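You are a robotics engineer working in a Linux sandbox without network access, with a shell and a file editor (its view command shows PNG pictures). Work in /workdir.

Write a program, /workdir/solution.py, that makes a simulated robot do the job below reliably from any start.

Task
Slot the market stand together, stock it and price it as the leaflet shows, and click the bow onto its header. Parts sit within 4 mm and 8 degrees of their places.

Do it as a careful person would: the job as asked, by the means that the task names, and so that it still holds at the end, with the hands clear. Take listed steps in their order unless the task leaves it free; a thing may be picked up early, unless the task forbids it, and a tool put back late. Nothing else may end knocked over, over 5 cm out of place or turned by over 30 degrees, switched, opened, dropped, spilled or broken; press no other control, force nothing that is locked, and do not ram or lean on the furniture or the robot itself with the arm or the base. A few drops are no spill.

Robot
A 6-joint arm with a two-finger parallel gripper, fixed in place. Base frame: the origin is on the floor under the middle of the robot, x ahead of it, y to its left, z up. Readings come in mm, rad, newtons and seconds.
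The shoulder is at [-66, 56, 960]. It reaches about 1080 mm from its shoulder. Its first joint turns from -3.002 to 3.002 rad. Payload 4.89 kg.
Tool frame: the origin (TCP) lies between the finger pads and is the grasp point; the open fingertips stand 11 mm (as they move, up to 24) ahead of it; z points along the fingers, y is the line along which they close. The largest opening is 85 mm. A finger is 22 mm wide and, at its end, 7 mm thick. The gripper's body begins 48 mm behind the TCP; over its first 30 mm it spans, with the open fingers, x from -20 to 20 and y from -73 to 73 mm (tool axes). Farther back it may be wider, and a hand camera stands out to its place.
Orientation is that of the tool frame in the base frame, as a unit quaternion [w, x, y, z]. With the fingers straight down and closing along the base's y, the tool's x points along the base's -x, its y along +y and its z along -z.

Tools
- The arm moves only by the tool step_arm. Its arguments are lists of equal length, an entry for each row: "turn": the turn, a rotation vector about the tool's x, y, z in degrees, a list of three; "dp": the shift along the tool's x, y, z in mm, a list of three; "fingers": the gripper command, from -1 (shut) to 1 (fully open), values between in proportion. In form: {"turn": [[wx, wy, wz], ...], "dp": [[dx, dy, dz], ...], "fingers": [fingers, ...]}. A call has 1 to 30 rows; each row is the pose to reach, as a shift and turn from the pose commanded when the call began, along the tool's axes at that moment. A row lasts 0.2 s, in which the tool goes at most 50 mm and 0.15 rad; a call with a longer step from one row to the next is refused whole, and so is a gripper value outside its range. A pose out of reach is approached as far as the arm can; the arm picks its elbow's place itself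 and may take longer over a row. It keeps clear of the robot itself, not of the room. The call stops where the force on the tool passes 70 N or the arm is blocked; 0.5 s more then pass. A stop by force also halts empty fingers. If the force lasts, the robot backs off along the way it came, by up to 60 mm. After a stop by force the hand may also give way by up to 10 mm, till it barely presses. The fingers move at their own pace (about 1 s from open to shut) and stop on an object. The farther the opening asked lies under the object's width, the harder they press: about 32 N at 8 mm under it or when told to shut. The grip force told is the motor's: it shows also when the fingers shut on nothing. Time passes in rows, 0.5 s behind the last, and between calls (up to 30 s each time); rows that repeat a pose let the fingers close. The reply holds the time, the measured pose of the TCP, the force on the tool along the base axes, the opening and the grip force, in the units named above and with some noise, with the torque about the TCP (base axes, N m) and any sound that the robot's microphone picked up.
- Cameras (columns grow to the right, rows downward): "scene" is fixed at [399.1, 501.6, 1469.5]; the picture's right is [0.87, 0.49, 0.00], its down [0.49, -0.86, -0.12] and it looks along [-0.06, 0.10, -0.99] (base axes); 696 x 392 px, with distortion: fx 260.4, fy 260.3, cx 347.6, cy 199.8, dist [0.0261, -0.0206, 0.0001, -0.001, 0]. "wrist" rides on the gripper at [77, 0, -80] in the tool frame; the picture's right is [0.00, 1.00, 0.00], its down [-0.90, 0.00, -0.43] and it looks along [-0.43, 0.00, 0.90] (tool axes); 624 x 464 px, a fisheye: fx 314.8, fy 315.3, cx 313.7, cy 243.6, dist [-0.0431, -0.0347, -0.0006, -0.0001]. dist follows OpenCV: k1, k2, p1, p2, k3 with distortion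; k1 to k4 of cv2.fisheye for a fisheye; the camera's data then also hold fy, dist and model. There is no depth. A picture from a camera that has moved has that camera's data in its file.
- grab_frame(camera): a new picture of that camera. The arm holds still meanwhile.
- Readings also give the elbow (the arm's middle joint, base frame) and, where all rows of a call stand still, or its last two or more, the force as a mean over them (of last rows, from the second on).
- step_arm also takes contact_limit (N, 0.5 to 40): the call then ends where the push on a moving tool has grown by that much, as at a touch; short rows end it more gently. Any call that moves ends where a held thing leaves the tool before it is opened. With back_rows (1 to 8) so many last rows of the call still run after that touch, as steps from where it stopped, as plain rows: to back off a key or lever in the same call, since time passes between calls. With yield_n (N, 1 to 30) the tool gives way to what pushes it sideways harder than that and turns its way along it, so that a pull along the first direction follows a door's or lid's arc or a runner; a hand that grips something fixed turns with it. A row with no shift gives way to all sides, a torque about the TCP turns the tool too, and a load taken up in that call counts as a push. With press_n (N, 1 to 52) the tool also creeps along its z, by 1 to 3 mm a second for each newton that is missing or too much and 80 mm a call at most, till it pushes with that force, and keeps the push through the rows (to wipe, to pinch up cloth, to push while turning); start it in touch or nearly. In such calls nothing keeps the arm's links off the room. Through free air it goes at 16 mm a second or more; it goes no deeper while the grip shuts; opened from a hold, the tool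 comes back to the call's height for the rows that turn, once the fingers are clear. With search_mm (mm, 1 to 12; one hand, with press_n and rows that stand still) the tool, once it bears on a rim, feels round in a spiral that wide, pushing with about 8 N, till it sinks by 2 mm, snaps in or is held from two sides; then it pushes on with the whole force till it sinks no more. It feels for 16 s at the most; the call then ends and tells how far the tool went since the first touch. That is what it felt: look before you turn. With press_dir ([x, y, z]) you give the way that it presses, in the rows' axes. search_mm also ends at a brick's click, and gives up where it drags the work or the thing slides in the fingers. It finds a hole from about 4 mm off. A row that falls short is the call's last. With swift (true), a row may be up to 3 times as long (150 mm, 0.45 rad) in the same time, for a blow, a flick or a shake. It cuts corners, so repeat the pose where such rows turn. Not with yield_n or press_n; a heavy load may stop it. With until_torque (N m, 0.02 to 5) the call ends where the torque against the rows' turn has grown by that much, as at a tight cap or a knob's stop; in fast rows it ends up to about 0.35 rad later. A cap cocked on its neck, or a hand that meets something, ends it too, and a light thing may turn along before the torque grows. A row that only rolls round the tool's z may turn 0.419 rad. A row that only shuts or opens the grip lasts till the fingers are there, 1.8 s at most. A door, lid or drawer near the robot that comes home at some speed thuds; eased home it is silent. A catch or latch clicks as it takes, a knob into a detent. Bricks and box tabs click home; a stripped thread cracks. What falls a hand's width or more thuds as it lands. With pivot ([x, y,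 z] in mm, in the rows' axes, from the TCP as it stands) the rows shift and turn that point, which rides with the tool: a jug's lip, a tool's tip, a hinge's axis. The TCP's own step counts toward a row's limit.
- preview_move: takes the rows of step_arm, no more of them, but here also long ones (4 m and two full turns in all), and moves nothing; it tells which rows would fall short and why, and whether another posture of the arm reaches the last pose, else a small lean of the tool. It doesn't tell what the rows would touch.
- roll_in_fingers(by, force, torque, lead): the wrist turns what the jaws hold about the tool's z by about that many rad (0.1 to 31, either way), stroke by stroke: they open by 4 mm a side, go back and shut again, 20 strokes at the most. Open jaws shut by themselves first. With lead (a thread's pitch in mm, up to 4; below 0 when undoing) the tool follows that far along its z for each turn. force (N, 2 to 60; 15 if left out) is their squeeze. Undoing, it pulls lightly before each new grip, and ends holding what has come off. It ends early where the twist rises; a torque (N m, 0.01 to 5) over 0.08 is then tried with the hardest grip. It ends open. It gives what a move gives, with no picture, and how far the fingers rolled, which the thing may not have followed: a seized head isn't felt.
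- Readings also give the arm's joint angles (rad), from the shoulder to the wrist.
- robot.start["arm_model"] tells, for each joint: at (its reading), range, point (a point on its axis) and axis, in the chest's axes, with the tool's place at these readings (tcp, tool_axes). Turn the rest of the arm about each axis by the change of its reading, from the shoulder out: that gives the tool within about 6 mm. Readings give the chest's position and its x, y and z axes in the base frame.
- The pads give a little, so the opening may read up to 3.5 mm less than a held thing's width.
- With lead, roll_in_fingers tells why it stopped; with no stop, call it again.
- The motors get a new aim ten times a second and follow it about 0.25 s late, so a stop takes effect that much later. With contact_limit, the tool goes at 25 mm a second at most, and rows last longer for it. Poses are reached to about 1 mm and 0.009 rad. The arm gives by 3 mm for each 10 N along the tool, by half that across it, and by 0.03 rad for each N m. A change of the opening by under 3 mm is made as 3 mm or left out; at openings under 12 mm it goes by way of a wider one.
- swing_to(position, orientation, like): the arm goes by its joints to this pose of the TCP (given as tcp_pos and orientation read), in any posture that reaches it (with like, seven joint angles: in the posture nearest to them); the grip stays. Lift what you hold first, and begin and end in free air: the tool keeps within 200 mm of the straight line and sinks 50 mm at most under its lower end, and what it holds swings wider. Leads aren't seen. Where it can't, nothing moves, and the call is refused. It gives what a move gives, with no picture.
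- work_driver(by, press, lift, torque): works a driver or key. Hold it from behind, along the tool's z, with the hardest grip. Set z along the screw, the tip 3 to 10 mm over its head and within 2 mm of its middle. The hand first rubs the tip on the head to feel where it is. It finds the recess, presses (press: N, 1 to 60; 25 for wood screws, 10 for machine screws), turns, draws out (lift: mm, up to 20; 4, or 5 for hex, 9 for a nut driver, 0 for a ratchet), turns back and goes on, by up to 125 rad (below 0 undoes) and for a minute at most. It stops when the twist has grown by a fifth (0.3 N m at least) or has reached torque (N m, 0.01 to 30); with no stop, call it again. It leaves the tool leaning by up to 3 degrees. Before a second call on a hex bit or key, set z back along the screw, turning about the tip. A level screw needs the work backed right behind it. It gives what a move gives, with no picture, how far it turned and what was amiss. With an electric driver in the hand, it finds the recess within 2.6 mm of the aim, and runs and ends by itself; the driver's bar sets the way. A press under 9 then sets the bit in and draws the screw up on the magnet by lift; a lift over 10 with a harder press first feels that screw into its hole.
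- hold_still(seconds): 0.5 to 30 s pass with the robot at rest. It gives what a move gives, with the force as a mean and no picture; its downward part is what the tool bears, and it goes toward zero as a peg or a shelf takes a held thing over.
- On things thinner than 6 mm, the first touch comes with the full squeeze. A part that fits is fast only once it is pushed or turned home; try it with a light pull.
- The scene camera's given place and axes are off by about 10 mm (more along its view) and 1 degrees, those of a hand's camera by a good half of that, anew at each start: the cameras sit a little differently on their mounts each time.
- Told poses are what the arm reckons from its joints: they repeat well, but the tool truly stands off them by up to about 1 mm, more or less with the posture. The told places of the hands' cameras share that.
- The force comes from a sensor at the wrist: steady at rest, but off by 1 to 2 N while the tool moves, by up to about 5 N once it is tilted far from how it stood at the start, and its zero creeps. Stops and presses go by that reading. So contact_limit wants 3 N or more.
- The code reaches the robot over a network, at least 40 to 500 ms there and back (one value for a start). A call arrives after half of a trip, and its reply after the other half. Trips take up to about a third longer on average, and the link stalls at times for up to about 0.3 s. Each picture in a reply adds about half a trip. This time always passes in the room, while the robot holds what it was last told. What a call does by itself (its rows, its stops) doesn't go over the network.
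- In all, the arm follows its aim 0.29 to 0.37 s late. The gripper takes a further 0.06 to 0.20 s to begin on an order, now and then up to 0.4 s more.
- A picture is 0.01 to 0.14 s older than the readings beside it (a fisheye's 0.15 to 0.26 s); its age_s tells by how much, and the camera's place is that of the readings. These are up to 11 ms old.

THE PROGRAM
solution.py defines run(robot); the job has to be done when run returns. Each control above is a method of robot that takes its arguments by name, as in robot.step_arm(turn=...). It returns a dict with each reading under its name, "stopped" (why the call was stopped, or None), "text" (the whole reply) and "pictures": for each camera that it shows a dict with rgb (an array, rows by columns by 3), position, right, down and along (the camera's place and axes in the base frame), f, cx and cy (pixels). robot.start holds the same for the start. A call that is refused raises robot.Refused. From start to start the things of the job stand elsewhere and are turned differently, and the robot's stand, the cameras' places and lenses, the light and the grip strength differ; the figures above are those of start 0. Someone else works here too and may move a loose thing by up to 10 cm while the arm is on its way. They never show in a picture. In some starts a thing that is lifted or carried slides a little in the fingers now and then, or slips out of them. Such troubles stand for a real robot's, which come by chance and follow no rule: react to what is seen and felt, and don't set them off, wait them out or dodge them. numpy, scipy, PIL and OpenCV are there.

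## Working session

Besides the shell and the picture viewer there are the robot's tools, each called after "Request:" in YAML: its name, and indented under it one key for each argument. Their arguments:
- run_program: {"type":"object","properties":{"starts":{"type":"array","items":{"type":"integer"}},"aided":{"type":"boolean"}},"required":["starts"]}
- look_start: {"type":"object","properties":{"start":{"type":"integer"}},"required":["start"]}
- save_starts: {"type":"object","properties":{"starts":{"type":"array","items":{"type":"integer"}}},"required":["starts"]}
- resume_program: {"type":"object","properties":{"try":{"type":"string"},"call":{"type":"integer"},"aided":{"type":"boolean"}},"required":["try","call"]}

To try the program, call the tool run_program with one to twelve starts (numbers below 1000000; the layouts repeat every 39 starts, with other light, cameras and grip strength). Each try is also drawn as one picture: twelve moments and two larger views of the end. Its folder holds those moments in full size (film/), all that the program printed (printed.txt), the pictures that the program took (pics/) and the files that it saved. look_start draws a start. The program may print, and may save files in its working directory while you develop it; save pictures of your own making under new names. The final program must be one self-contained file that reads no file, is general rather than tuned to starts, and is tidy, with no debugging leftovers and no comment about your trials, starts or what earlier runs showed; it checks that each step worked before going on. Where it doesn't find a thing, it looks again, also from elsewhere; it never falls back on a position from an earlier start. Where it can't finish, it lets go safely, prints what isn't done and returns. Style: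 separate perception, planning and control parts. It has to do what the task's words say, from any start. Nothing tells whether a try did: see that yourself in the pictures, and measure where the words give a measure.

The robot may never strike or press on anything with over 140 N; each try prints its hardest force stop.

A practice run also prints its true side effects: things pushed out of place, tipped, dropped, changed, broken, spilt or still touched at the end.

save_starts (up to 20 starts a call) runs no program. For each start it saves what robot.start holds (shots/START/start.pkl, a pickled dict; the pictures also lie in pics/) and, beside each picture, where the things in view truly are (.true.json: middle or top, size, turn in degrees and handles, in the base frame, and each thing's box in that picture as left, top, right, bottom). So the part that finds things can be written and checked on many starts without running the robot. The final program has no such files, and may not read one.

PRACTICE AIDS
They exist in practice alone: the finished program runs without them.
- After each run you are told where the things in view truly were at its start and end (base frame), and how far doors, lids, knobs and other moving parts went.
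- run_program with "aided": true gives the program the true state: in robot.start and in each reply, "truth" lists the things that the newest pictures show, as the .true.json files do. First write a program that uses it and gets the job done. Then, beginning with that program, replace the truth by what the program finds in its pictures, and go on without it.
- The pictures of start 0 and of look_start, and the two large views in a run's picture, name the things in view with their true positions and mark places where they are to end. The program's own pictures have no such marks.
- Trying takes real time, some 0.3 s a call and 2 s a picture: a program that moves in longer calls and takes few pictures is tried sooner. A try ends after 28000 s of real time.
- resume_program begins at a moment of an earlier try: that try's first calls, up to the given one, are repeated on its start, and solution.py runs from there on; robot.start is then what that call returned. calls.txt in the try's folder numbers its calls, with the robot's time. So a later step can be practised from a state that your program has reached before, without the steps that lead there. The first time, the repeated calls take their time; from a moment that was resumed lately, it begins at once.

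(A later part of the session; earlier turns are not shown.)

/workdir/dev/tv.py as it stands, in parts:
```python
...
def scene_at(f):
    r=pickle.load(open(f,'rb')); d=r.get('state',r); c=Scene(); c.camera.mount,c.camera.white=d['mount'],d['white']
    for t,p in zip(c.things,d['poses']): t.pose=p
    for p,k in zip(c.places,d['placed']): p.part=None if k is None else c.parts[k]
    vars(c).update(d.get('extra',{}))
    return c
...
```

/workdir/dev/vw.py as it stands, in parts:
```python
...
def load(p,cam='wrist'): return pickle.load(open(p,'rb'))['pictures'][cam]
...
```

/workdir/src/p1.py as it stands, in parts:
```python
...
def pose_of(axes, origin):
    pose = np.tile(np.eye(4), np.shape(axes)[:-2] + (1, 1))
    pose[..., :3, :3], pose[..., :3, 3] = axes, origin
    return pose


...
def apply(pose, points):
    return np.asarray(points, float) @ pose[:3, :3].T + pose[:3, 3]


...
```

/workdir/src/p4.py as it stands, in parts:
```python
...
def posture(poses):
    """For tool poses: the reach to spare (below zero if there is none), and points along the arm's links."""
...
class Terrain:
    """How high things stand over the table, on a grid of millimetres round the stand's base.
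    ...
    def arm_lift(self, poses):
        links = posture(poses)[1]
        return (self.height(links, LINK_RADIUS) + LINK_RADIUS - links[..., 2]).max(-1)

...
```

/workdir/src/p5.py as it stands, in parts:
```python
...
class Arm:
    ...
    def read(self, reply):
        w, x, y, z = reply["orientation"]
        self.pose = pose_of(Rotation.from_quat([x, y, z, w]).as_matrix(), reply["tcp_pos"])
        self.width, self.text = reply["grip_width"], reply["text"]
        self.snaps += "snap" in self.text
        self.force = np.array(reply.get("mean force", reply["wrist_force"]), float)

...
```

```bash
cd /workdir && python - <<'E'
exec(open('/workdir/dev/tv.py').read())
s=pickle.load(open('runs/037_start1351/st.pkl','rb')); w,x,y,z=s['orientation']; T=pose_of(Rotation.from_quat([x,y,z,w]).as_matrix(),s['tcp_pos'])
sp,L=posture(T); print(sp,T[:3,2]); print(L[::6].round(), L[-1].round(), s['elbow'])
c=scene_at('runs/036_start1351/p152.pkl'); Tr=Terrain(c.base,c.tray,c.things[:-1]); print(Tr.arm_lift(T)); print(apply(inv(c.base.pose),L[6::3]).round())
print(c.parts[15].name, apply(inv(c.base.pose),c.parts[15].middle))
am=pickle.load(open('shots/0/start.pkl','rb'))['arm_model']; print(am)
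E
ls runs/037_start1351/film
```

```text
185.87053518890707 [0.7  0.69 0.18]
[[ 257.  664. 1035.]
 [ 187.  595. 1016.]
 [ 201.  609. 1020.]
 [ 209.  627.  922.]
 [ 339.  565.  922.]] [ 233.  360. 1151.] [205.0, 321.0, 1197.8]
-9.8512297268162
[[  -0. -157.  256.]
 [  -0. -147.  258.]
 [  -0. -137.  260.]
 [  -4. -128.  211.]
 [  -7. -119.  162.]
 [  61.  -95.  162.]
 [ 129.  -70.  162.]
 [ 171. -203.  300.]]
yellow card [ 78.5  -73.52  76.  ]
{'at': [1.15471, -0.0356, 0.0, 1.74358, 1.70728, 1.57027, 1.15558], 'range': [[-2.96706, 2.96706], [-1.65806, 1.95477], [0.0, 0.0], [0.03491, 2.86234], [-1.15192, 4.76475], [-2.96706, 2.96706], [-3.05433, 3.05433]], 'point': [[60.0, 0.0, 0.0], [-66.2, 55.8, 0.0], [-66.2, 55.8, 0.0], [47.5, -11.0, 424.7], [204.4, 344.2, 371.2], [88.3, 395.5, 371.2], [128.6, 486.9, 271.1]], 'axis': [[0.0, 0.0, 1.0], [-0.9147, 0.4042, 0.0], [0.0, 0.0, 0.0], [-0.9147, 0.4042, 0.0], [0.9147, -0.4042, 0.0], [-0.4042, -0.9147, 0.0006], [-0.0008, -0.0004, -1.0]], 'slides': [False, False, False, False, False, False, False], 'tcp': [128.5, 486.9, 129.0], 'tool_axes': [[-1.0, 0.0009, 0.0008], [0.0009, 1.0, -0.0004], [-0.0008, -0.0004, -1.0]]}
00_0s.png
01_50s.png
02_92s.png
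03_148s.png
04_241s.png
05_338s.png
06_518s.png
07_679s.png
08_846s.png
09_1040s.png
10_1217s.png
11_1384s.png
```

```bash
cd /workdir && cat dev/pm.py; awk '/DROP/{f=1} f' runs/036_start1502/log.txt | grep -E "pic|SET|FILL|MOVE|tray" | tr -s ' ' | cut -c1-60 | head -42 | tr '\n' ';'; echo; awk '/DROP/{f=1} f' runs/036_start1551/log.txt | grep -E "pic|SET|FILL|MOVE|tray|search" | tr -s ' ' | cut -c1-100 | head -16
```

```text
exec(open('/workdir/dev/tv.py').read())
# usage: run k k k : plain pictures, with the outlines of the named things if N is set
run=sys.argv[1]; ims=[]; S=float(os.environ.get('S',.7))
for k in map(int,sys.argv[2:]):
    c=scene_at(pf(run,k)); p=loadp(pf(run,k),c.camera); ts=[t for t in c.things if any(n in t.name for n in os.environ.get('N','#').split(',')) and t.pose is not None]
    im=draw(p,c.things,ts or [Thing('',CARD)],S).copy(); cv2.putText(im,str(k),(5,20),0,.7,(255,255,0),2); ims.append(im)
n=3 if len(ims)!=4 else 2
while len(ims)%n and len(ims)>n: ims.append(0*ims[0])
cv2.imwrite('view/m.png',np.vstack([np.hstack(ims[i:i+n]) for i in range(0,len(ims),n)]))
SET front shelf it slipped out of the fingers; pic 33 call 161 t 244.1; pic 34 call 165 t 248.8; pic 35 call 169 t 255.1; tray [76.6] [-1.3 0. -0. ] [ 0. 0. -0.2];SET astray yellow fizzer 0.20597627276193134; pic 36 call 173 t 262.2; pic 37 call 177 t 267.8; pic 38 call 181 t 273.3; tray [79.] [0.1 0.1 0. ] [ 0. 0. -0.1]; pic 39 call 185 t 282.4; pic 40 call 189 t 287.4; pic 41 call 193 t 293.6; pic 42 call 197 t 303.7; pic 43 call 201 t 309.5; pic 44 call 205 t 315.3; tray [77.4] [-0.3 0.2 -0. ] [ 0. 0. -0.]; pic 45 call 209 t 321.7; pic 46 call 213 t 326.6; pic 47 call 217 t 332.8; pic 48 call 221 t 343.0; pic 49 call 225 t 347.8; pic 50 call 229 t 354.0; tray [76.5] [-0.1 -0.1 0. ]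 [ 0. 0. -0.1]; pic 51 call 233 t 359.6; pic 52 call 237 t 364.5; pic 53 call 241 t 370.7;MOVE front shelf cost 0.3 [0. 0. 1.] 0 70.0 [ 0. -0. -83.] ; pic 54 call 245 t 379.7; pic 55 call 249 t 383.5; pic 56 call 254 t 389.2; pic 57 call 260 t 401.9; pic 58 call 270 t 416.0;FILL middle shelf after call 270; pic 59 call 274 t 422.3; pic 60 call 278 t 426.0; pic 61 call 286 t 439.1; pic 62 call 290 t 444.1; pic 63 call 294 t 450.5; pic 64 call 298 t 455.3; pic 65 call 302 t 461.4; tray [81.1] [0.1 0.2 0. ] [ 0. 0. -0.1];
SET pink lotion it slipped out of the fingers
 pic 103 call 534 t 771.0
 pic 104 call 538 t 775.8
 pic 105 call 542 t 781.6
 tray [45.5] [-2.3 -2. -0. ] [ 0. 0. -0.4]
SET astray yellow card 0.04367528827894009
SET astray green card 0.16855190850399598
 search pink lotion 0.65 0.86 [-277. 48. 22.3] [ 74.1 -71.6 -64.6]
 pic 106 call 546 t 787.5
 pic 107 call 550 t 792.6
 pic 108 call 554 t 798.6
 search pink lotion 0.55 0.87 [-277.3 48. 23.2] [ 74.2 -71.6 -64.5]
 pic 109 call 558 t 805.2
 pic 110 call 562 t 809.9
 pic 111 call 566 t 816.0
 tray [43.] [-1.5 -2.6 0. ] [ 0. 0. -0.6]
```

```bash
cd /workdir && wc -l src/*.py && cat src/p1*.py src/p2*.py
```

```text
   86 src/p1.py
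  270 src/p2.py
  536 src/p3.py
  314 src/p4.py
   63 src/p5.py
  467 src/p6.py
 1736 total
"""Builds, stocks and prices the market stand as its leaflet shows, and clicks the bow on.

Lengths are in mm and angles in degrees. A pose is a 4 x 4 matrix in the robot's base frame.
A part's own frame has its origin in the middle of its underside; once the part is in the
stand, x points to the stand's right, y to its back and z up.
"""
import collections
import functools
import itertools
import math

import cv2
import numpy as np
from scipy import ndimage
from scipy.spatial.transform import Rotation

# ======================================================================================
# Geometry
# ======================================================================================

X, Y, Z = np.eye(3)
inv = np.linalg.inv


def unit(v):
    v = np.asarray(v, float)
    return v / np.maximum(np.linalg.norm(v, axis=-1, keepdims=True), 1e-9)


def pose_of(axes, origin):
    pose = np.tile(np.eye(4), np.shape(axes)[:-2] + (1, 1))
    pose[..., :3, :3], pose[..., :3, 3] = axes, origin
    return pose


def shift(*offset):
    return pose_of(np.eye(3), np.ravel(offset))


def turn(axis, degrees):
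    return pose_of(Rotation.from_rotvec(np.multiply(axis, math.radians(degrees))).as_matrix(), 0)


def twist(step):
    """The small motion with this shift (mm) and rotation vector (degrees)."""
    return pose_of(Rotation.from_rotvec(np.radians(step[..., 3:])).as_matrix(), step[..., :3])


def apply(pose, points):
    return np.asarray(points, float) @ pose[:3, :3].T + pose[:3, 3]


def apply_all(poses, points):
    return points @ np.swapaxes(poses[..., :3, :3], -1, -2) + poses[..., None, :3, 3]


def rotation_between(a, b):
    """The rotation vector (degrees) that turns pose a into pose b, along a's axes."""
    return np.degrees(Rotation.from_matrix(a[:3, :3].T @ b[:3, :3]).as_rotvec())


def distance(a, b):
    return float(np.linalg.norm(a[:3, 3] - b[:3, 3]))


def angle(a, b):
    return float(np.linalg.norm(rotation_between(a, b)))


def blend(a, b, share):
    axes = (a @ turn(rotation_between(a, b), share))[:3, :3]
    return pose_of(axes, a[:3, 3] + share * (b[:3, 3] - a[:3, 3]))


def yaw_of(pose):
    return math.degrees(math.atan2(pose[1, 0], pose[0, 0]))


def lean_of(pose):
    return math.degrees(math.acos(np.clip(pose[2, 2], -1, 1)))


def at_height(pose, z):
    return shift(Z * (z - pose[2, 3])) @ pose


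# ======================================================================================
# The kit: shapes of its parts, and their places as the leaflet shows them
# ======================================================================================

TABLE = 760.0


def box(x0, x1, y0, y1, z0, z1):
    """A solid is two opposite corners and the number of axes in which it is round."""
    return [x0, y0, z0, x1, y1, z1, 0]


def drum(radius, z0, z1):
    return [-radius, -radius, z0, radius, radius, z1, 2]


def ball(x, y, z, radius):
    return [x - radius, y - radius, z - radius, x + radius, y + radius, z + radius, 3]


def loop(corners, dark=0):
    """Edge samples (point, tangent, direction to the darker side) round a polygon."""
    corners = np.asarray(corners, float)
    return np.vstack([line(a, b, dark * np.cross(Z, unit(b - a)))
                      for a, b in zip(corners, np.roll(corners, -1, 0))])


def line(a, b, dark=(0, 0, 0)):
    a, b = np.asarray(a, float), np.asarray(b, float)
    length = np.linalg.norm(b - a)
    count = max(3, int(1.4 * math.sqrt(length)))
    points = a + np.outer(np.linspace(0, 1, count + 2)[1:-1], b - a)
    return np.hstack([points, np.tile(np.r_[unit(b - a), dark], (count, 1))])


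def rectangle(x, y, z, width, depth, dark=0):
    return loop([(x + i * width / 2, y + j * depth / 2, z)
                 for i, j in ((-1, -1), (1, -1), (1, 1), (-1, 1))], dark)


def circle(x, y, z, radius, dark=0, count=32):
    around = np.arange(count) * 2 * math.pi / count
    out = np.column_stack([np.cos(around), np.sin(around), 0 * around])
    return np.hstack([out * radius + (x, y, z), np.cross(Z, out), -dark * out])


def plate(outline, thickness, normal):
    """The edges of an upright plate whose outline is given as (along, up) pairs."""
    along, half = (Y if normal[0] else X), normal * thickness / 2
    corners = np.array([a * along + z * Z for a, z in outline])
    return np.vstack([loop(corners - half), loop(corners + half)]
                     + [line(c - half, c + half) for c in corners])


def slab(width, depth, height):
    return plate([(-width / 2, 0), (width / 2, 0), (width / 2, height), (-width / 2, height)], depth, Y)


def surface_points(solid, spacing):
    low, high, round_in = np.asarray(solid[:3], float), np.asarray(solid[3:6], float), int(solid[6])
    ticks = [np.linspace(a, b, int((b - a) / spacing) + 2) for a, b in zip(low, high)]
    grid = np.stack(np.meshgrid(*ticks), -1).reshape(-1, 3)
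    points = grid[((grid == low) | (grid == high)).any(1)] - (low + high) / 2
    if round_in:
        points[:, :round_in] = unit(points[:, :round_in]) * np.abs(points[:, :round_in]).max(1, keepdims=True)
    return points + (low + high) / 2


def scattered(points, count):
    """So many of the points, each as far as can be from those before it."""
    chosen, gaps = [], np.full(len(points), np.inf)
    for _ in range(count):
        chosen.append(points[gaps.argmax()])
        gaps = np.minimum(gaps, np.linalg.norm(points - chosen[-1], axis=1))
    return np.array(chosen)


def blocked(eye, points, solids):
    """Which of the sight lines from eye to points pass through one of the solids."""
    way = (points - eye)[:, None]
    way = np.where(np.abs(way) < 1e-6, 1e-6, way)
    low, high = (solids[:, :3] + 0.3 - eye) / way, (solids[:, 3:6] - 0.3 - eye) / way
    first, last = np.minimum(low, high).max(2), np.maximum(low, high).min(2)
    if solids[:, 6].any():
        rounded = np.arange(3) < solids[:, 6:]
        start, way = (eye - (solids[:, :3] + solids[:, 3:6]) / 2) * rounded, way * rounded
        pace = (way ** 2).sum(2) + 1e-12
        nearest = -(way * start).sum(2) / pace
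        spread = nearest ** 2 - ((start ** 2).sum(1) - ((solids[:, 3] - solids[:, 0]) / 2 - 0.4) ** 2) / pace
        spread = np.sign(spread) * np.sqrt(np.abs(spread))
        first, last = np.maximum(first, nearest - spread), np.minimum(last, nearest + spread)
    return ((first < last) & (first < 1) & (last > 0)).any(1)


class Shape:
    """Solids, their sharp edges, and the round walls and balls that show as contours.

    Its spots are a sample of points just under the surface; they are coloured up to the height of a cap.
    """

    def __init__(self, solids, edges, walls=(), cap=math.inf):
        self.solids, self.edges, self.walls = np.array(solids, float), np.vstack(edges), walls
        self.low, self.high = self.solids[:, :3].min(0), self.solids[:, 3:6].max(0)
        self.middle = (self.low + self.high) / 2
        self.hulls = [surface_points(solid, 6) for solid in self.solids]
        self.skin = np.vstack(self.hulls)
        spots = scattered(self.skin, 100)
        self.spots = spots + 1.5 * np.sign(self.middle - spots) * (self.high - self.low > 8)
        self.cap, self.coloured = cap, self.spots[:, 2] < cap

    def outline(self, eye):
        """The edge samples, with the contours as they are seen from this point.

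        An edge beyond a face that is seen nearly edge-on is left out, as it is easily taken for the near one.
        """
        edges, out = self.edges, math.hypot(eye[0], eye[1])
        for axis in np.flatnonzero(self.high - self.low < 8):
            grazed = 0.2 * np.linalg.norm(eye - self.middle) * np.eye(3)[axis]
            edges = edges[~blocked(eye + grazed, edges[:, :3], self.solids) & ~blocked(eye - grazed, edges[:, :3], self.solids)]
        edges = [edges]
        for (radius, z0, z1), sign in itertools.product(self.walls, (-1, 1)):
            if out > radius + 3:
                bearing = math.atan2(eye[1], eye[0]) + sign * math.acos(radius / out)
                foot = radius * np.array([math.cos(bearing), math.sin(bearing), 0])
                edges.append(line(foot + z0 * Z, foot + z1 * Z))
        for solid in self.solids[self.solids[:, 6] == 3]:
            centre, radius = (solid[:3] + solid[3:6]) / 2, (solid[3] - solid[0]) / 2
            near, sight = radius / max(np.linalg.norm(eye - centre), radius + 1), unit(eye - centre)
            across = unit(np.cross(sight, Z) + 1e-6 * X)
            ring = circle(0, 0, radius * near, radius * math.sqrt(1 - near ** 2), count=int(radius ** 2 / 10) + 3)
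            ring = (ring.reshape(-1, 3) @ np.array([across, np.cross(sight, across), sight])).reshape(-1, 9)
            ring[:, :3] += centre
            edges.append(ring[~blocked(eye, 3 * ring[:, :3] - 2 * eye, self.solids)])
        return np.vstack(edges)


SIDE_X = 112.0                      # the sides stand this far left and right of the middle
SHELF_Y = (-64.4, -2.7, 59.0)       # front, middle and back shelf
STEP_Z = (41.0, 76.0, 111.0)        # the steps that they rest on, above a side's underside
RISER_Y = (-101.4, -34.0, 28.2, 93.4)
STRIP_Y, HEADER_Y = -105.0, 103.0
SIDE_Z = 7.0                        # a side's underside above the base's
WELL_X, WELL_Z = (-78.75, -26.25, 26.25), 4.0
CARD_X, CARD_Y = 78.2, -8.0


def side_shape():
    outline = [(-80, 0), (-80, 11), (-114.3, 11), (-114.3, 33), (-108.6, 33), (-108.6, 22), (-101.4, 22)]
    solids = [box(-3, 3, -80, 80, 0, 11), box(-3, 3, -114.3, 112.6, 11, 22), box(-3, 3, -114.3, -108.6, 22, 33),
              box(-3, 3, 93.4, 112.6, 22, 206.5), box(-3, 3, 93.4, 99.4, 206.5, 231),
              box(-3, 3, 106.6, 112.6, 206.5, 231)]
    for y, z, front, back in zip(SHELF_Y, STEP_Z, RISER_Y, RISER_Y[1:]):
        outline += [(front, z), (y - 12, z), (y - 12, z + 12), (y + 12, z + 12), (y + 12, z), (back, z)]
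        solids += [box(-3, 3, front, back, 22, z), box(-3, 3, y - 12, y + 12, z, z + 12)]
    outline += [(93.4, 231), (99.4, 231), (99.4, 206.5), (106.6, 206.5), (106.6, 231), (112.6, 231),
                (112.6, 11), (80, 11), (80, 0)]
    return Shape(solids, [plate(outline, 6, X)])


def board_shape(height, notch):
    """The name strip or the header: a board with a notch underneath for each side."""
    outline = [(-128, height), (-128, 0)]
    for x in (-SIDE_X, SIDE_X):
        outline += [(x - 3.6, 0), (x - 3.6, notch), (x + 3.6, notch), (x + 3.6, 0)]
    return Shape([box(-128, 128, -3, 3, 0, height)], [plate(outline + [(128, 0), (128, height)], 6, Y)])


def clip_shape(width=17.6):
    """The bow's clip; it narrows with the bow when that is squeezed."""
    return Shape([box(-width / 2, width / 2, -6.1, 6.1, 0, 27.5)],
                 [slab(width, 12.2, 27.5), rectangle(0, 0, 11.5, width, 12.2)])


BASE = Shape([box(-135, 135, -116, 116, 0, 18)],
             [slab(270, 232, 18)] + [rectangle(x, 0, 18, 9, 164, dark=1) for x in (-SIDE_X, SIDE_X)])
SIDE = side_shape()
STRIP = board_shape(26, 8)
HEADER = board_shape(62, 12)
SHELF = Shape([box(-128, 128, -28, 28, 0, 14)],
              [slab(256, 56, 14), rectangle(CARD_X, CARD_Y, 14, 47, 5, dark=1)]
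              + [rectangle(x, 0, 14, 9, 27, dark=1) for x in (-SIDE_X, SIDE_X)]
              + [circle(x, 0, 14, 21.75, dark=1) for x in WELL_X])
CARD = Shape([box(-22, 22, -1, 1, 0, 48)], [slab(44, 2, 48)])
FIZZER = Shape([drum(20, 0, 24), ball(0, 0, 24, 20)], [circle(0, 0, 0, 20)], walls=[(20, 0, 24)])
CANDLE = Shape([drum(20, 0, 50)], [circle(0, 0, 0, 20), circle(0, 0, 49.5, 19.8)], walls=[(20, 0, 49)])
LOTION = Shape([drum(20, 0, 46), drum(15, 46, 50), drum(12, 50, 72)],
               [circle(0, 0, 0, 20), circle(0, 0, 46, 20), circle(0, 0, 71.5, 11.8), circle(0, 0, 52.5, 12.2)],
               walls=[(20, 0, 46), (12, 53, 71)], cap=52)
BOW = Shape(list(clip_shape().solids) + [ball(*lobe) for lobe in (
    (-30, 6, 20, 6), (-29, -5, 15, 5), (-29, 3, 39, 9), (-28, -1, 29, 11), (-26, -6, 49, 9), (-23, 0, 29, 10),
    (-23, -3, 52, 11), (-18, -2, 50, 10), (-17, -11, 58, 5), (-15, 1, 32, 8), (-10, 4, 57, 9), (-1, 3, 50, 9),
    (0, 4, 60, 10), (1, 1, 43, 9), (3, -2, 31, 7), (12, 1, 48, 11), (14, 1, 55, 11), (18, 9, 55, 6), (21, 0, 33, 10),
    (25, -5, 51, 9), (26, 6, 25, 5), (26, -2, 44, 12), (29, 4, 36, 7), (31, -1, 27, 9), (32, 6, 20, 5))],
            [clip_shape().edges])

RACK_X, RACK_Y = (-127.9, -91.8), -31.6
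HOLDER_X, HOLDER_Y = (-45.0, 12.0, 69.0), -134.2
STRIP_STORE, HEADER_STORE, STUB = (0, 109, 8), (0, 138, 8), (123.7, -112.0, 8)
TRAY = Shape([box(-144.7, 144.7, -149, 149, 0, 8), box(120.7, 126.7, -127, -97, 8, 26)]
             + [box(x - 9, x + 9, RACK_Y - 90, RACK_Y + 90, 8, 20) for x in RACK_X]
             + [box(x - 26.5, x + 26.5, HOLDER_Y - 6, HOLDER_Y + 6, 8, 21.5) for x in HOLDER_X]
             + [box(x - 10, x + 10, y - 8, y + 8, 8, 20) for x in (-70, 70) for y in (109, 138)],
             [slab(289.4, 298, 8), slab(6, 30, 18) + np.r_[STUB, np.zeros(6)]]
             + [rectangle(x, RACK_Y, 20, *size) for x in RACK_X for size in ((18, 180), (8.5, 164, 1))]
             + [rectangle(x, HOLDER_Y, 21.5, *size) for x in HOLDER_X for size in ((53, 12), (47, 5, 1))])


def leaflet_shape():
    """The leaflet leans back by 14 degrees; its printed frames help to find it."""
    sheet = np.vstack([rectangle(0, 156.5, 0, 420, 297), rectangle(134.5, 67.5, 0, 119, 105, dark=1),
                       line((-200, 143, 0), (200, 143, 0)), line((-200, 274, 0), (200, 274, 0))]
                      + [line((x, 18, 0), (x, 274, 0)) for x in (-67, 67)]
                      + [circle(x, y, 0, 10, dark=1, count=8) for x in (100, 123, 146) for y in (39, 66, 93)])
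    leaning = (sheet.reshape(-1, 3) @ turn(X, 76)[:3, :3].T).reshape(-1, 9)
    return Shape([box(-210, 210, z / 4 + 0.5, z / 4 + 8, z - 12, z) for z in range(12, 301, 12)], [leaning])


LEAFLET = leaflet_shape()


# How far a thing at rest strays from where it is expected: three shifts and three turns.
PLAY = {BASE: (3, 3, 0, 0, 0, 1), TRAY: (3, 3, 0, 0, 0, 1), SIDE: (2, 3, 0, 0, 1.5, 1), STRIP: (3, 2, 0, 1.5, 0, 1),
        HEADER: (3, 2, 0, 2, 0, 1), SHELF: (3, 3, 0, 0, 0, 1.5), CARD: (2, 2, 0, 3, 0, 2), BOW: (2, 1.5, 0.5, 1, 1, 1),
        FIZZER: (3, 3, 0, 0, 0, 0), CANDLE: (3, 3, 0, 0, 0, 0), LOTION: (3, 3, 0, 0, 0, 0)}
LYING_PLAY = (3, 3, 2, 4, 4, 5)

# Where the tray holds things that can't stand by themselves.
RACKS = {SIDE: [shift(x, RACK_Y, 8) for x in RACK_X], STRIP: [shift(STRIP_STORE)], HEADER: [shift(HEADER_STORE)],
         CARD: [shift(x, HOLDER_Y, 8) for x in HOLDER_X],
         BOW: [shift(STUB) @ shift(0, 0, 8.3) @ turn(Z, yaw) for yaw in (90, -90)]}

# The leaflet's shelves from front to back: the kind of goods, their colours from left to right, the card's colour.
STOCK = (("fizzer", FIZZER, ("pink", "blue", "yellow"), "yellow"),
         ("candle", CANDLE, ("green", "orange", "purple"), "green"),
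         ("lotion", LOTION, ("blue", "pink", "green"), "blue"))


class Place:
    """Where a part belongs: on one other place's part, or across two of them."""

    def __init__(self, name, shape, colour, supports, offset):
        self.name, self.shape, self.colour, self.supports, self.offset = name, shape, colour, supports, offset
        self.part = None

    @property
    def pose(self):
        poses = [(place.pose if place.part is None else place.part.pose) for place in self.supports]
        if len(poses) == 1:
            return poses[0] @ shift(self.offset)
        left, right = (apply(pose, self.offset) for pose in poses)
        return shift((left + right) / 2) @ turn(Z, math.degrees(math.atan2(*(right - left)[1::-1])))


def leaflet_places(base):
    """All places, in the order of the leaflet's steps."""
    foot = Place("base", BASE, None, [], None)
    foot.part = base
    sides = [Place(f"{name} side", SIDE, None, [foot], (x, 0, SIDE_Z))
             for name, x in (("left", -SIDE_X), ("right", SIDE_X))]
    strip = Place("name strip", STRIP, "teal", sides, (0, STRIP_Y, 14))
    shelves = [Place(f"{name} shelf", SHELF, None, sides, (0, y, z))
               for name, y, z in zip(("front", "middle", "back"), SHELF_Y, STEP_Z)]
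    goods = [Place(f"{colour} {kind}", shape, colour, [shelf], (x, 0, WELL_Z + 1.2 * (shape is FIZZER)))
             for shelf, (kind, shape, colours, _) in zip(shelves, STOCK) for colour, x in zip(colours, WELL_X)]
    cards = [Place(f"{colour} card", CARD, colour, [shelf], (CARD_X, CARD_Y, WELL_Z))
             for shelf, (*_, colour) in zip(shelves, STOCK)]
    header = Place("header", HEADER, "pink", sides, (0, HEADER_Y, 194.5))
    return [*sides, strip, *shelves, *goods, *cards, header, Place("bow", BOW, "pink", [header], (0, 0, 51))]
```

```bash
cd /workdir && cat src/p4*.py
```

```text
# ======================================================================================
# Planning
# ======================================================================================

SHOULDER = np.array([60.0, 0.0, 960.0])     # where the arm's first two axes meet
UPPER_ARM, FOREARM, WRIST_OFFSET, WRIST_LINK, HAND, LINK_RADIUS = 425.0, 392.0, 134.0, 100.0, 242.1, 52
CAMERA_IN_TOOL = pose_of(np.column_stack([Y, unit([-0.903, 0, -0.43]), unit([-0.43, 0, 0.903])]), (77, 0, -80))
HAND_BODY = np.array([box(-20, 20, -38, 38, -80, -48), drum(38, -160, -78), box(-57, 0, -20, 20, -120, -80),
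                      box(0, 100, -22, 22, -112, -76)])
FINGERS_DOWN = pose_of(np.column_stack([-Y, -X, -Z]), 0)


def dot(a, b):
    return (a * b).sum(-1, keepdims=True)


def posture(poses):
    """For tool poses: the reach to spare (below zero if there is none), and points along the arm's links."""
    along, wrist = poses[..., :3, 2], poses[..., :3, 3] - HAND * poses[..., :3, 2] - SHOULDER
    bearing = np.arctan2(wrist[..., 1:2], wrist[..., :1]) - np.arcsin(
        np.minimum(WRIST_OFFSET / np.linalg.norm(wrist[..., :2], axis=-1, keepdims=True), 1))
    out = np.cos(bearing) * X + np.sin(bearing) * Y
    left = np.cross(Z, out)
    link = unit(np.cross(along, left))
    knuckle = wrist - WRIST_LINK * link
    end = knuckle - WRIST_OFFSET * left
    span = np.linalg.norm(end, axis=-1, keepdims=True)
    rise = np.arccos(np.clip((UPPER_ARM ** 2 + span ** 2 - FOREARM ** 2) / (2 * UPPER_ARM * span), -1, 1))
    elbow = UPPER_ARM * (unit(end) * np.cos(rise) + np.cross(unit(end), left) * np.sin(rise))
    roll = np.arctan2(dot(np.cross(-link, poses[..., :3, 0]), along), dot(-link, poses[..., :3, 0]))
    spare = np.minimum(UPPER_ARM + FOREARM - span, 2 * (165 - np.degrees(np.abs(roll))))
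    spare = np.minimum(spare, np.minimum(span - 300, 400 * (0.9 - np.abs(dot(along, left)))))
    joints = [wrist + 80 * along, wrist - 20 * along, wrist, knuckle, end - 10 * left, elbow]
    points = [a + share * (b - a) for a, b in zip(joints, joints[1:]) for share in (0, 0.17, 0.33, 0.5, 0.67, 0.83)]
    return spare[..., 0], np.stack(points, -2) + SHOULDER


@functools.lru_cache(None)
def hand_points(opening, width, spacing=14):
    """Points on the hand at this opening, with the fingertips as far out as they come on this width."""
    fingers = finger_boxes(opening)
    fingers[:2, 5] = tip_depth(width)
    return np.vstack([surface_points(solid, 6) for solid in fingers[:4]] + [surface_points(solid, spacing) for solid in fingers[4:]]
                     + [surface_points(solid, 14) for solid in HAND_BODY])


class Terrain:
    """How high things stand over the table, on a grid of millimetres round the stand's base.

    Nothing is known of the table beyond the kit, so the ground is taken to rise there.
    """

    def __init__(self, base, tray, things):
        self.into = shift(900, 500, 0) @ inv(at_height(base.pose, 0))
        heights = np.full((1100, 1800), TABLE, np.float32)
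        _, self.front, _ = apply(self.into @ base.pose, base.shape.low)
        right, back, _ = apply(self.into @ tray.pose, tray.shape.skin).max(0).astype(int)
        heights[:, right + 105:] = heights[back + 60:] = TABLE + 140
        heights[:, right + 175:] = heights[back + 160:] = TABLE + 330
        hulls = [apply(self.into @ t.pose, hull) for t in things if t.pose is not None for hull in t.shape.hulls]
        kit = np.full_like(heights, TABLE)
        for hull in sorted(hulls, key=lambda points: points[:, 2].max()):
            cv2.fillConvexPoly(kit, cv2.convexHull((16 * hull[:, :2]).astype(np.int32)), hull[:, 2].max(), shift=4)
        self.grown = {0: np.maximum(heights, kit)}

    def height(self, points, margin=0):
        if margin not in self.grown:
            self.grown[margin] = cv2.dilate(self.grown[0], np.ones((2 * margin + 1,) * 2))
        cells = (points @ self.into[:2, :3].T + self.into[:2, 3] + 0.5).astype(int)
        return self.grown[margin][cells[..., 1].clip(0, 1099), cells[..., 0].clip(0, 1799)]

    def ground(self, centre, reach):
        """Points round a centre on which things may rest."""
        points = plane_grid(shift(centre), int(reach / 2), 4.0).reshape(-1, 3)
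        points[:, 2] = self.height(points)
        return points[(points[:, 2] < TABLE + 135) & (self.inward(points) > -70)]

    def inward(self, points):
        """How far points are behind the front of the base, which is near the table's edge."""
        return points @ self.into[1, :3] + self.into[1, 3] - self.front

    def lift(self, poses, points, margin):
        """How far each pose must rise for its points to pass over everything, margin mm to all sides."""
        points = apply_all(poses, points)
        return (self.height(points, margin) + margin - points[..., 2]).max(-1)

    def arm_lift(self, poses):
        links = posture(poses)[1]
        return (self.height(links, LINK_RADIUS) + LINK_RADIUS - links[..., 2]).max(-1)

    def fall(self, points):
        """How far a thing would fall from these points; near the table's front edge it may reach the floor."""
        return points[..., 2] - self.height(points) + 300 * np.clip((40 - self.inward(points)) / 80, 0, 1)


def raised(poses, height):
    poses = np.array(poses)
    poses[..., 2, 3] += height
    return poses


def facing(spot):
    """An upright frame at this spot whose y points away from the robot."""
    return shift(spot) @ turn(Z, math.degrees(math.atan2(spot[1], spot[0])) - 90)


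def viewpoint(spot, span, heading, slant, terrain=None):
    """A free tool pose from which the wrist camera sees the spot, clear of the fingers, or None.

    The camera keeps as near as it can to this distance and this slant from the robot's side; heading rolls it.
    """
    changes = sorted(itertools.product(range(0, 50, 5), (1, 0.85, 1.2, 0.7, 1.5)),
                     key=lambda change: change[0] + 60 * abs(change[1] - 1))
    for more, scale in changes:
        pose = (facing(spot) @ turn(X, slant + more) @ turn(Z, heading + 180) @ shift(0, 0, scale * span)
                @ turn(X, 170) @ inv(CAMERA_IN_TOOL))
        if posture(pose)[0] > 15 and (terrain is None or (
                terrain.arm_lift(pose) < -10 and terrain.lift(pose, hand_points(85, 0), 15) < 0)):
            return pose
    return None


def attitude(pose):
    """The tool's swing from pointing down, and its roll from having the camera towards the robot."""
    local = inv(facing(pose[:3, 3])) @ pose
    swing = unit(np.cross(-Z, local[:3, 2])) * (180 - lean_of(local))
    return np.r_[swing[:2], yaw_of(inv(turn(swing, 1) @ FINGERS_DOWN) @ local)]


def attitude_poses(spots, attitudes):
    bearings = np.degrees(np.arctan2(spots[:, 1], spots[:, 0])) - 90
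    none = np.zeros((len(spots), 3))
    return (twist(np.c_[spots, np.outer(bearings, Z)]) @ twist(np.c_[none, attitudes * (1, 1, 0)])
            @ FINGERS_DOWN @ twist(np.c_[none, attitudes * Z]))


def route(start, goal, terrain, opening, load=None, sag=0):
    """Tool poses from start to goal, or None.

    A load (points in the tool frame) is kept low over the table, but so high that it may sag by so much.
    """
    points = hand_points(int(opening), int(opening))
    margin, step = (12, 26) if load is None else (5, 12)
    ends, turns = np.array([start[:3, 3], goal[:3, 3]]), np.array([attitude(start), attitude(goal)])
    outward, floor = unit(ends.mean(0) * (1, 1, 0)), ends[:, 2].min()
    timings = [(0, 1), (0, 0), (1, 1)] if np.abs(turns[1] - turns[0]).max() > 25 else []
    best, least = None, math.inf
    for share, out in itertools.product((0.5, 0, 1), (0, -50, 50, -110, -220)):
        for before, after in [(share, share)] + timings:
            via = ends[0] + share * (ends[1] - ends[0]) + out * outward
            marks = np.c_[[ends[0], via, via, ends[1]], turns[0] + np.outer((0, before, after, 1), turns[1] - turns[0])]
            steps = [np.linspace(a, b, 2 + int(np.linalg.norm((b - a) * (1, 1, 0, 3.3, 3.3, 3.3)) / step))[1:]
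                     for a, b in zip(marks, marks[1:]) if np.abs(a - b).max() > 1e-6]
            path = np.vstack([marks[:1]] + steps + [marks[-1:]])
            if step * len(path) > least:
                continue
            poses = raised(attitude_poses(path[:, :3], path[:, 3:]), floor - path[:, 2])
            lift = np.maximum(terrain.lift(poses, points, margin) + 3, 0)
            if load is not None:
                lift = np.maximum(lift, terrain.lift(poses, load, margin) + 3 + sag)
            lift += np.maximum(1.3 * terrain.arm_lift(raised(poses, lift)), 0)
            lift[[0, -1]] = np.maximum(lift[[0, -1]], ends[:, 2] - floor)
            apart = np.abs(np.subtract.outer(*[np.arange(len(lift))] * 2))
            lift = (lift - (apart - 1).clip(0) * 18).max(1)
            lift = np.minimum(np.maximum.accumulate(lift), np.maximum.accumulate(lift[::-1])[::-1])
            poses = np.concatenate([[start], raised(poses, lift), [goal]])
            cost = step + np.abs(np.diff(poses[:, 2, 3]))
            if load is not None:
                middles = apply_all(poses[1:], load.mean(0, keepdims=True))[:, 0]
                cost *= 1 + terrain.fall(middles).clip(0) / 70
            if cost.sum() < least and posture(poses[1:-1])[0].min() > min(3, posture(poses[[0, -1]])[0].min() - 2):
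                best, least = poses[1:], cost.sum()
    return best


Pinch = collections.namedtuple("Pinch", "axis width bites")     # bites: pad spots on the part, each with a cost
Handling = collections.namedtuple("Handling", "pinches leans entry home push give", defaults=[0])
Plan = collections.namedtuple("Plan", "cost grip lean opening width goal")


def round_pinches(heights):
    return [Pinch(apply(turn(Z, yaw), X), 40, [((0, 0, z), cost) for z, cost in heights]) for yaw in range(0, 180, 10)]


def plate_pinch(width, heights, places):
    return [Pinch(Y, width, [((x, 0, z), cost + off) for z, cost in heights for x, off in places])]


# For each shape: how the fingers can take it; how far it can lean to suit the hand (degrees);
# how deep it goes into its place; below which height it is past all ledges; how hard it is pushed home (N);
# and how far the fingers may squeeze it, if it is soft.
HANDLING = {
    SIDE: Handling([Pinch(X, 6, [((0, -2.7, 73), 0), ((0, -2.7, 79), 1), ((0, -12, 68), 0.5)])],
                   0, 11, 4, 18),
    STRIP: Handling(plate_pinch(6, [(23, 0), (25, 0.5), (27, 1.5), (28, 2.5)], [(x, (x / 25) ** 2) for x in range(-27, 28, 9)]),
                    6, 19, 5.5, 15),
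    HEADER: Handling(plate_pinch(6, [(45, 0), (52, 1)], [(x, (x / 45) ** 2) for x in range(-60, 61, 20)]),
                     6, 37, 7, 15),
    SHELF: Handling(plate_pinch(56, [(10, 0), (13, 1.5), (16, 4)], [(x, (x / 35) ** 2) for x in range(-60, 61, 20)]),
                    9, 12, 5, 15),
    CARD: Handling(plate_pinch(2, [(42, 0)], [(0, 0), (-8, 0.5), (8, 0.5)]), 0, 10, 3.5, 6),
    FIZZER: Handling(round_pinches([(22, 0), (26, 1)]), 0, 10, 5, 6),
    CANDLE: Handling(round_pinches([(33, 0), (25, 0.5), (39, 0.7)]), 0, 10, 5, 6),
    LOTION: Handling(round_pinches([(36, 0), (28, 0.5), (41, 0.7)]), 0, 10, 5, 6),
    TRAY: Handling([Pinch(Y, 12, [((HOLDER_X[1], HOLDER_Y, 20), 0)])], 0, 0, 0, 0),
    BOW: Handling([Pinch(X, 78, [((0, 0, 38), 0)])], 0, 12, 6, 20, give=14)}


@functools.lru_cache(None)
def grips(shape):
    """All tool poses in a shape's frame that pinch it with the hand's body clear of it; their widths and costs."""
    found, depths = [], [(9, 0)] + [(4, 3)] * bool(shape.walls or shape is BOW)
    for axis, width, bites in HANDLING[shape].pinches:
        width -= HANDLING[shape].give
        down = -Z if abs(axis[2]) < 0.5 else Y
        for (bite, cost), sign, (depth, shallow) in itertools.product(bites, (1, -1), depths):
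            for tilt in range(-180, 180, 15 if shape.walls else 5):
                grip = (shift(bite) @ turn(axis, tilt) @ shift(down * (depth - tip_depth(width)))
                        @ pose_of(np.column_stack([np.cross(sign * axis, down), sign * axis, down]), 0))
                skin = apply(inv(grip), shape.skin[::3])[:, None]
                if not ((skin > HAND_BODY[:, :3] - 5) & (skin < HAND_BODY[:, 3:6] + 5)).all(2).any():
                    found.append((grip, width, cost + shallow))
    return [np.array(column) for column in zip(*found)]


def crowding(terrain, poses, opening, width):
    """A cost for how close the hand comes to other things."""
    points = hand_points(int(round(opening)), width, 5)
    touch = max(terrain.lift(poses, points, 0), terrain.lift(poses, points[points[:, 2] > -10], 1))
    return ((touch > 0) * (12 + touch) + 1.5 * (terrain.lift(poses, points[points[:, 2] < 5], 3) > 0)
            + 0.7 * (terrain.lift(poses, points[points[:, 2] < 5], 6) > 0))


def leaning(lean):
    """How a board stands once the fingers have leant it over in its rack."""
    return shift(0, 0, 12) @ turn(X, lean) @ shift(0, 0, -12)


def release_opening(width):
    return min(max(width + 7, 14), 85)


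def plan_move(part, pose, goals, terrain, failed=()):
    """The best way to take a part from a pose and put it at one of the goals (pose, cost), or None.

    Tool poses like those from which taking has failed are avoided.
    """
    handling, (poses, widths, costs) = HANDLING[part.shape], grips(part.shape)
    leans = np.arange(-handling.leans, handling.leans + 1, 3) if lean_of(pose) < 20 else np.zeros(1)
    picks = np.array([pose @ leaning(lean) for lean in leans])[:, None] @ poses
    puts = np.array([goal for goal, _ in goals])[:, None] @ poses

    def awkward(tools):
        tilt = np.degrees(np.arccos(np.clip(-tools[..., 2, 2], -1, 1)))
        away = dot(tools[..., :3, 0], unit(tools[..., :3, 3] * (1, 1, 0)))[..., 0]
        return (tilt / 45) ** 2 + 6 * tools[..., 2, 1] ** 2 + 0.3 * (1 + away) ** 2 + 1000 * (tilt > 100)

    tried = sum(4 * (np.abs((picks - tool)[..., :3, :] * (50, 50, 50, 1)).max((-1, -2)) < 7) for tool in failed)
    guess = ((awkward(picks) + costs + tried + np.abs(leans)[:, None] / 4)[:, None]
             + awkward(puts) + np.array([cost for _, cost in goals])[:, None])
    best, order = None, np.argsort(guess, axis=None)[:6000]
    for some in np.array_split(order, 1 + len(order) // 150):
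        lean, goal, grip = np.unravel_index(some, guess.shape)
        pick, put, cost = picks[lean, grip], puts[goal, grip], guess[lean, goal, grip]
        if cost[0] > (best.cost if best else 60):
            break
        spare = np.min([posture(tools)[0] for tools in (pick, raised(pick, 45), put, raised(put, handling.entry + 10))], 0)
        cost = cost + np.clip((20 - spare) / 8, 0, None)
        for k in np.flatnonzero((spare > 4) & (terrain.arm_lift(pick) < 0) & (terrain.arm_lift(put) < 0)):
            width = widths[grip[k]]
            if cost[k] > (best.cost if best else 60):
                continue
            cost[k] += crowding(terrain, put[k], release_opening(width + handling.give), width)
            sway = abs(math.sin(math.radians(leans[lean[k]]))) * max(part.shape.high[2] - 12, 10)
            for slack, tight in ((7, 0), (4.5, 0.5), (3, 1.2), (1.5, 3)):
                opening = min(max(width + handling.give + 2 * (slack + sway), 12), 85)
                total = cost[k] + tight + crowding(terrain, pick[k], opening, width)
                if total < (best.cost if best else 60):
                    best = Plan(total, poses[grip[k]], leans[lean[k]], opening, width, goals[goal[k]][0])
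    return best


def plan_pulls(board, place, terrain, stand_pulls):
    """How far to pull the stand and the tray towards the table's front, so that the arm can set a board."""
    trials = []
    for stand, tray in sorted(itertools.product(stand_pulls, (0, 25, 50, 80)), key=lambda pair: pair[0] + 2 * pair[1]):
        trouble = (stand + 2 * tray) / 10
        if not trials or trouble < min(trials)[0]:
            plan = plan_move(board, board.pose @ shift(0, -tray, 0), [(place.pose @ shift(0, -stand, 0), 0)], terrain)
            trials.append((trouble + (plan.cost if plan else 100), stand, tray))
    note('pulls', board.name, [(round(float(c), 1), s, t) for c, s, t in trials])  #DEV
    return min(trials)[1:]


def plan_regrip(part, goals, tray, terrain, failed):
    """A move to a free spot on the tray, standing or lying, from where a part gets to its goals; or None."""
    spots = apply(tray.pose, [(x, y, 8) for x in range(-60, 121, 10) for y in range(-100, 91, 10)])
    room = sum(terrain.height(spots, margin) < TABLE + 10 for margin in (25, 32, 40, 50, 60))
    stops = []
    for spot in scattered(spots[room == room.max()], 2) if room.max() else ():
        for rest in rests(part.shape, 45):
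            pose = shift(spot) @ turn(Z, yaw_of(tray.pose)) @ rest
            onward = plan_move(part, pose, goals, terrain)
            spins = range(0, 360, 30) if part.shape.walls else (0,)
            stops += [(pose @ turn(Z, spin), onward.cost) for spin in spins if onward]
    return plan_move(part, part.pose, stops, terrain, failed) if stops else None


def goals_in(place):
    """The ways in which a part may sit in its place, each with a cost; labels should face the front."""
    yaws = range(0, 360, 30) if place.shape.walls else (0, 180) if place.shape is BOW else (0,)
    return [(place.pose @ turn(Z, yaw), 4 * (yaw > 0 and place.shape in (CANDLE, LOTION))) for yaw in yaws]
```

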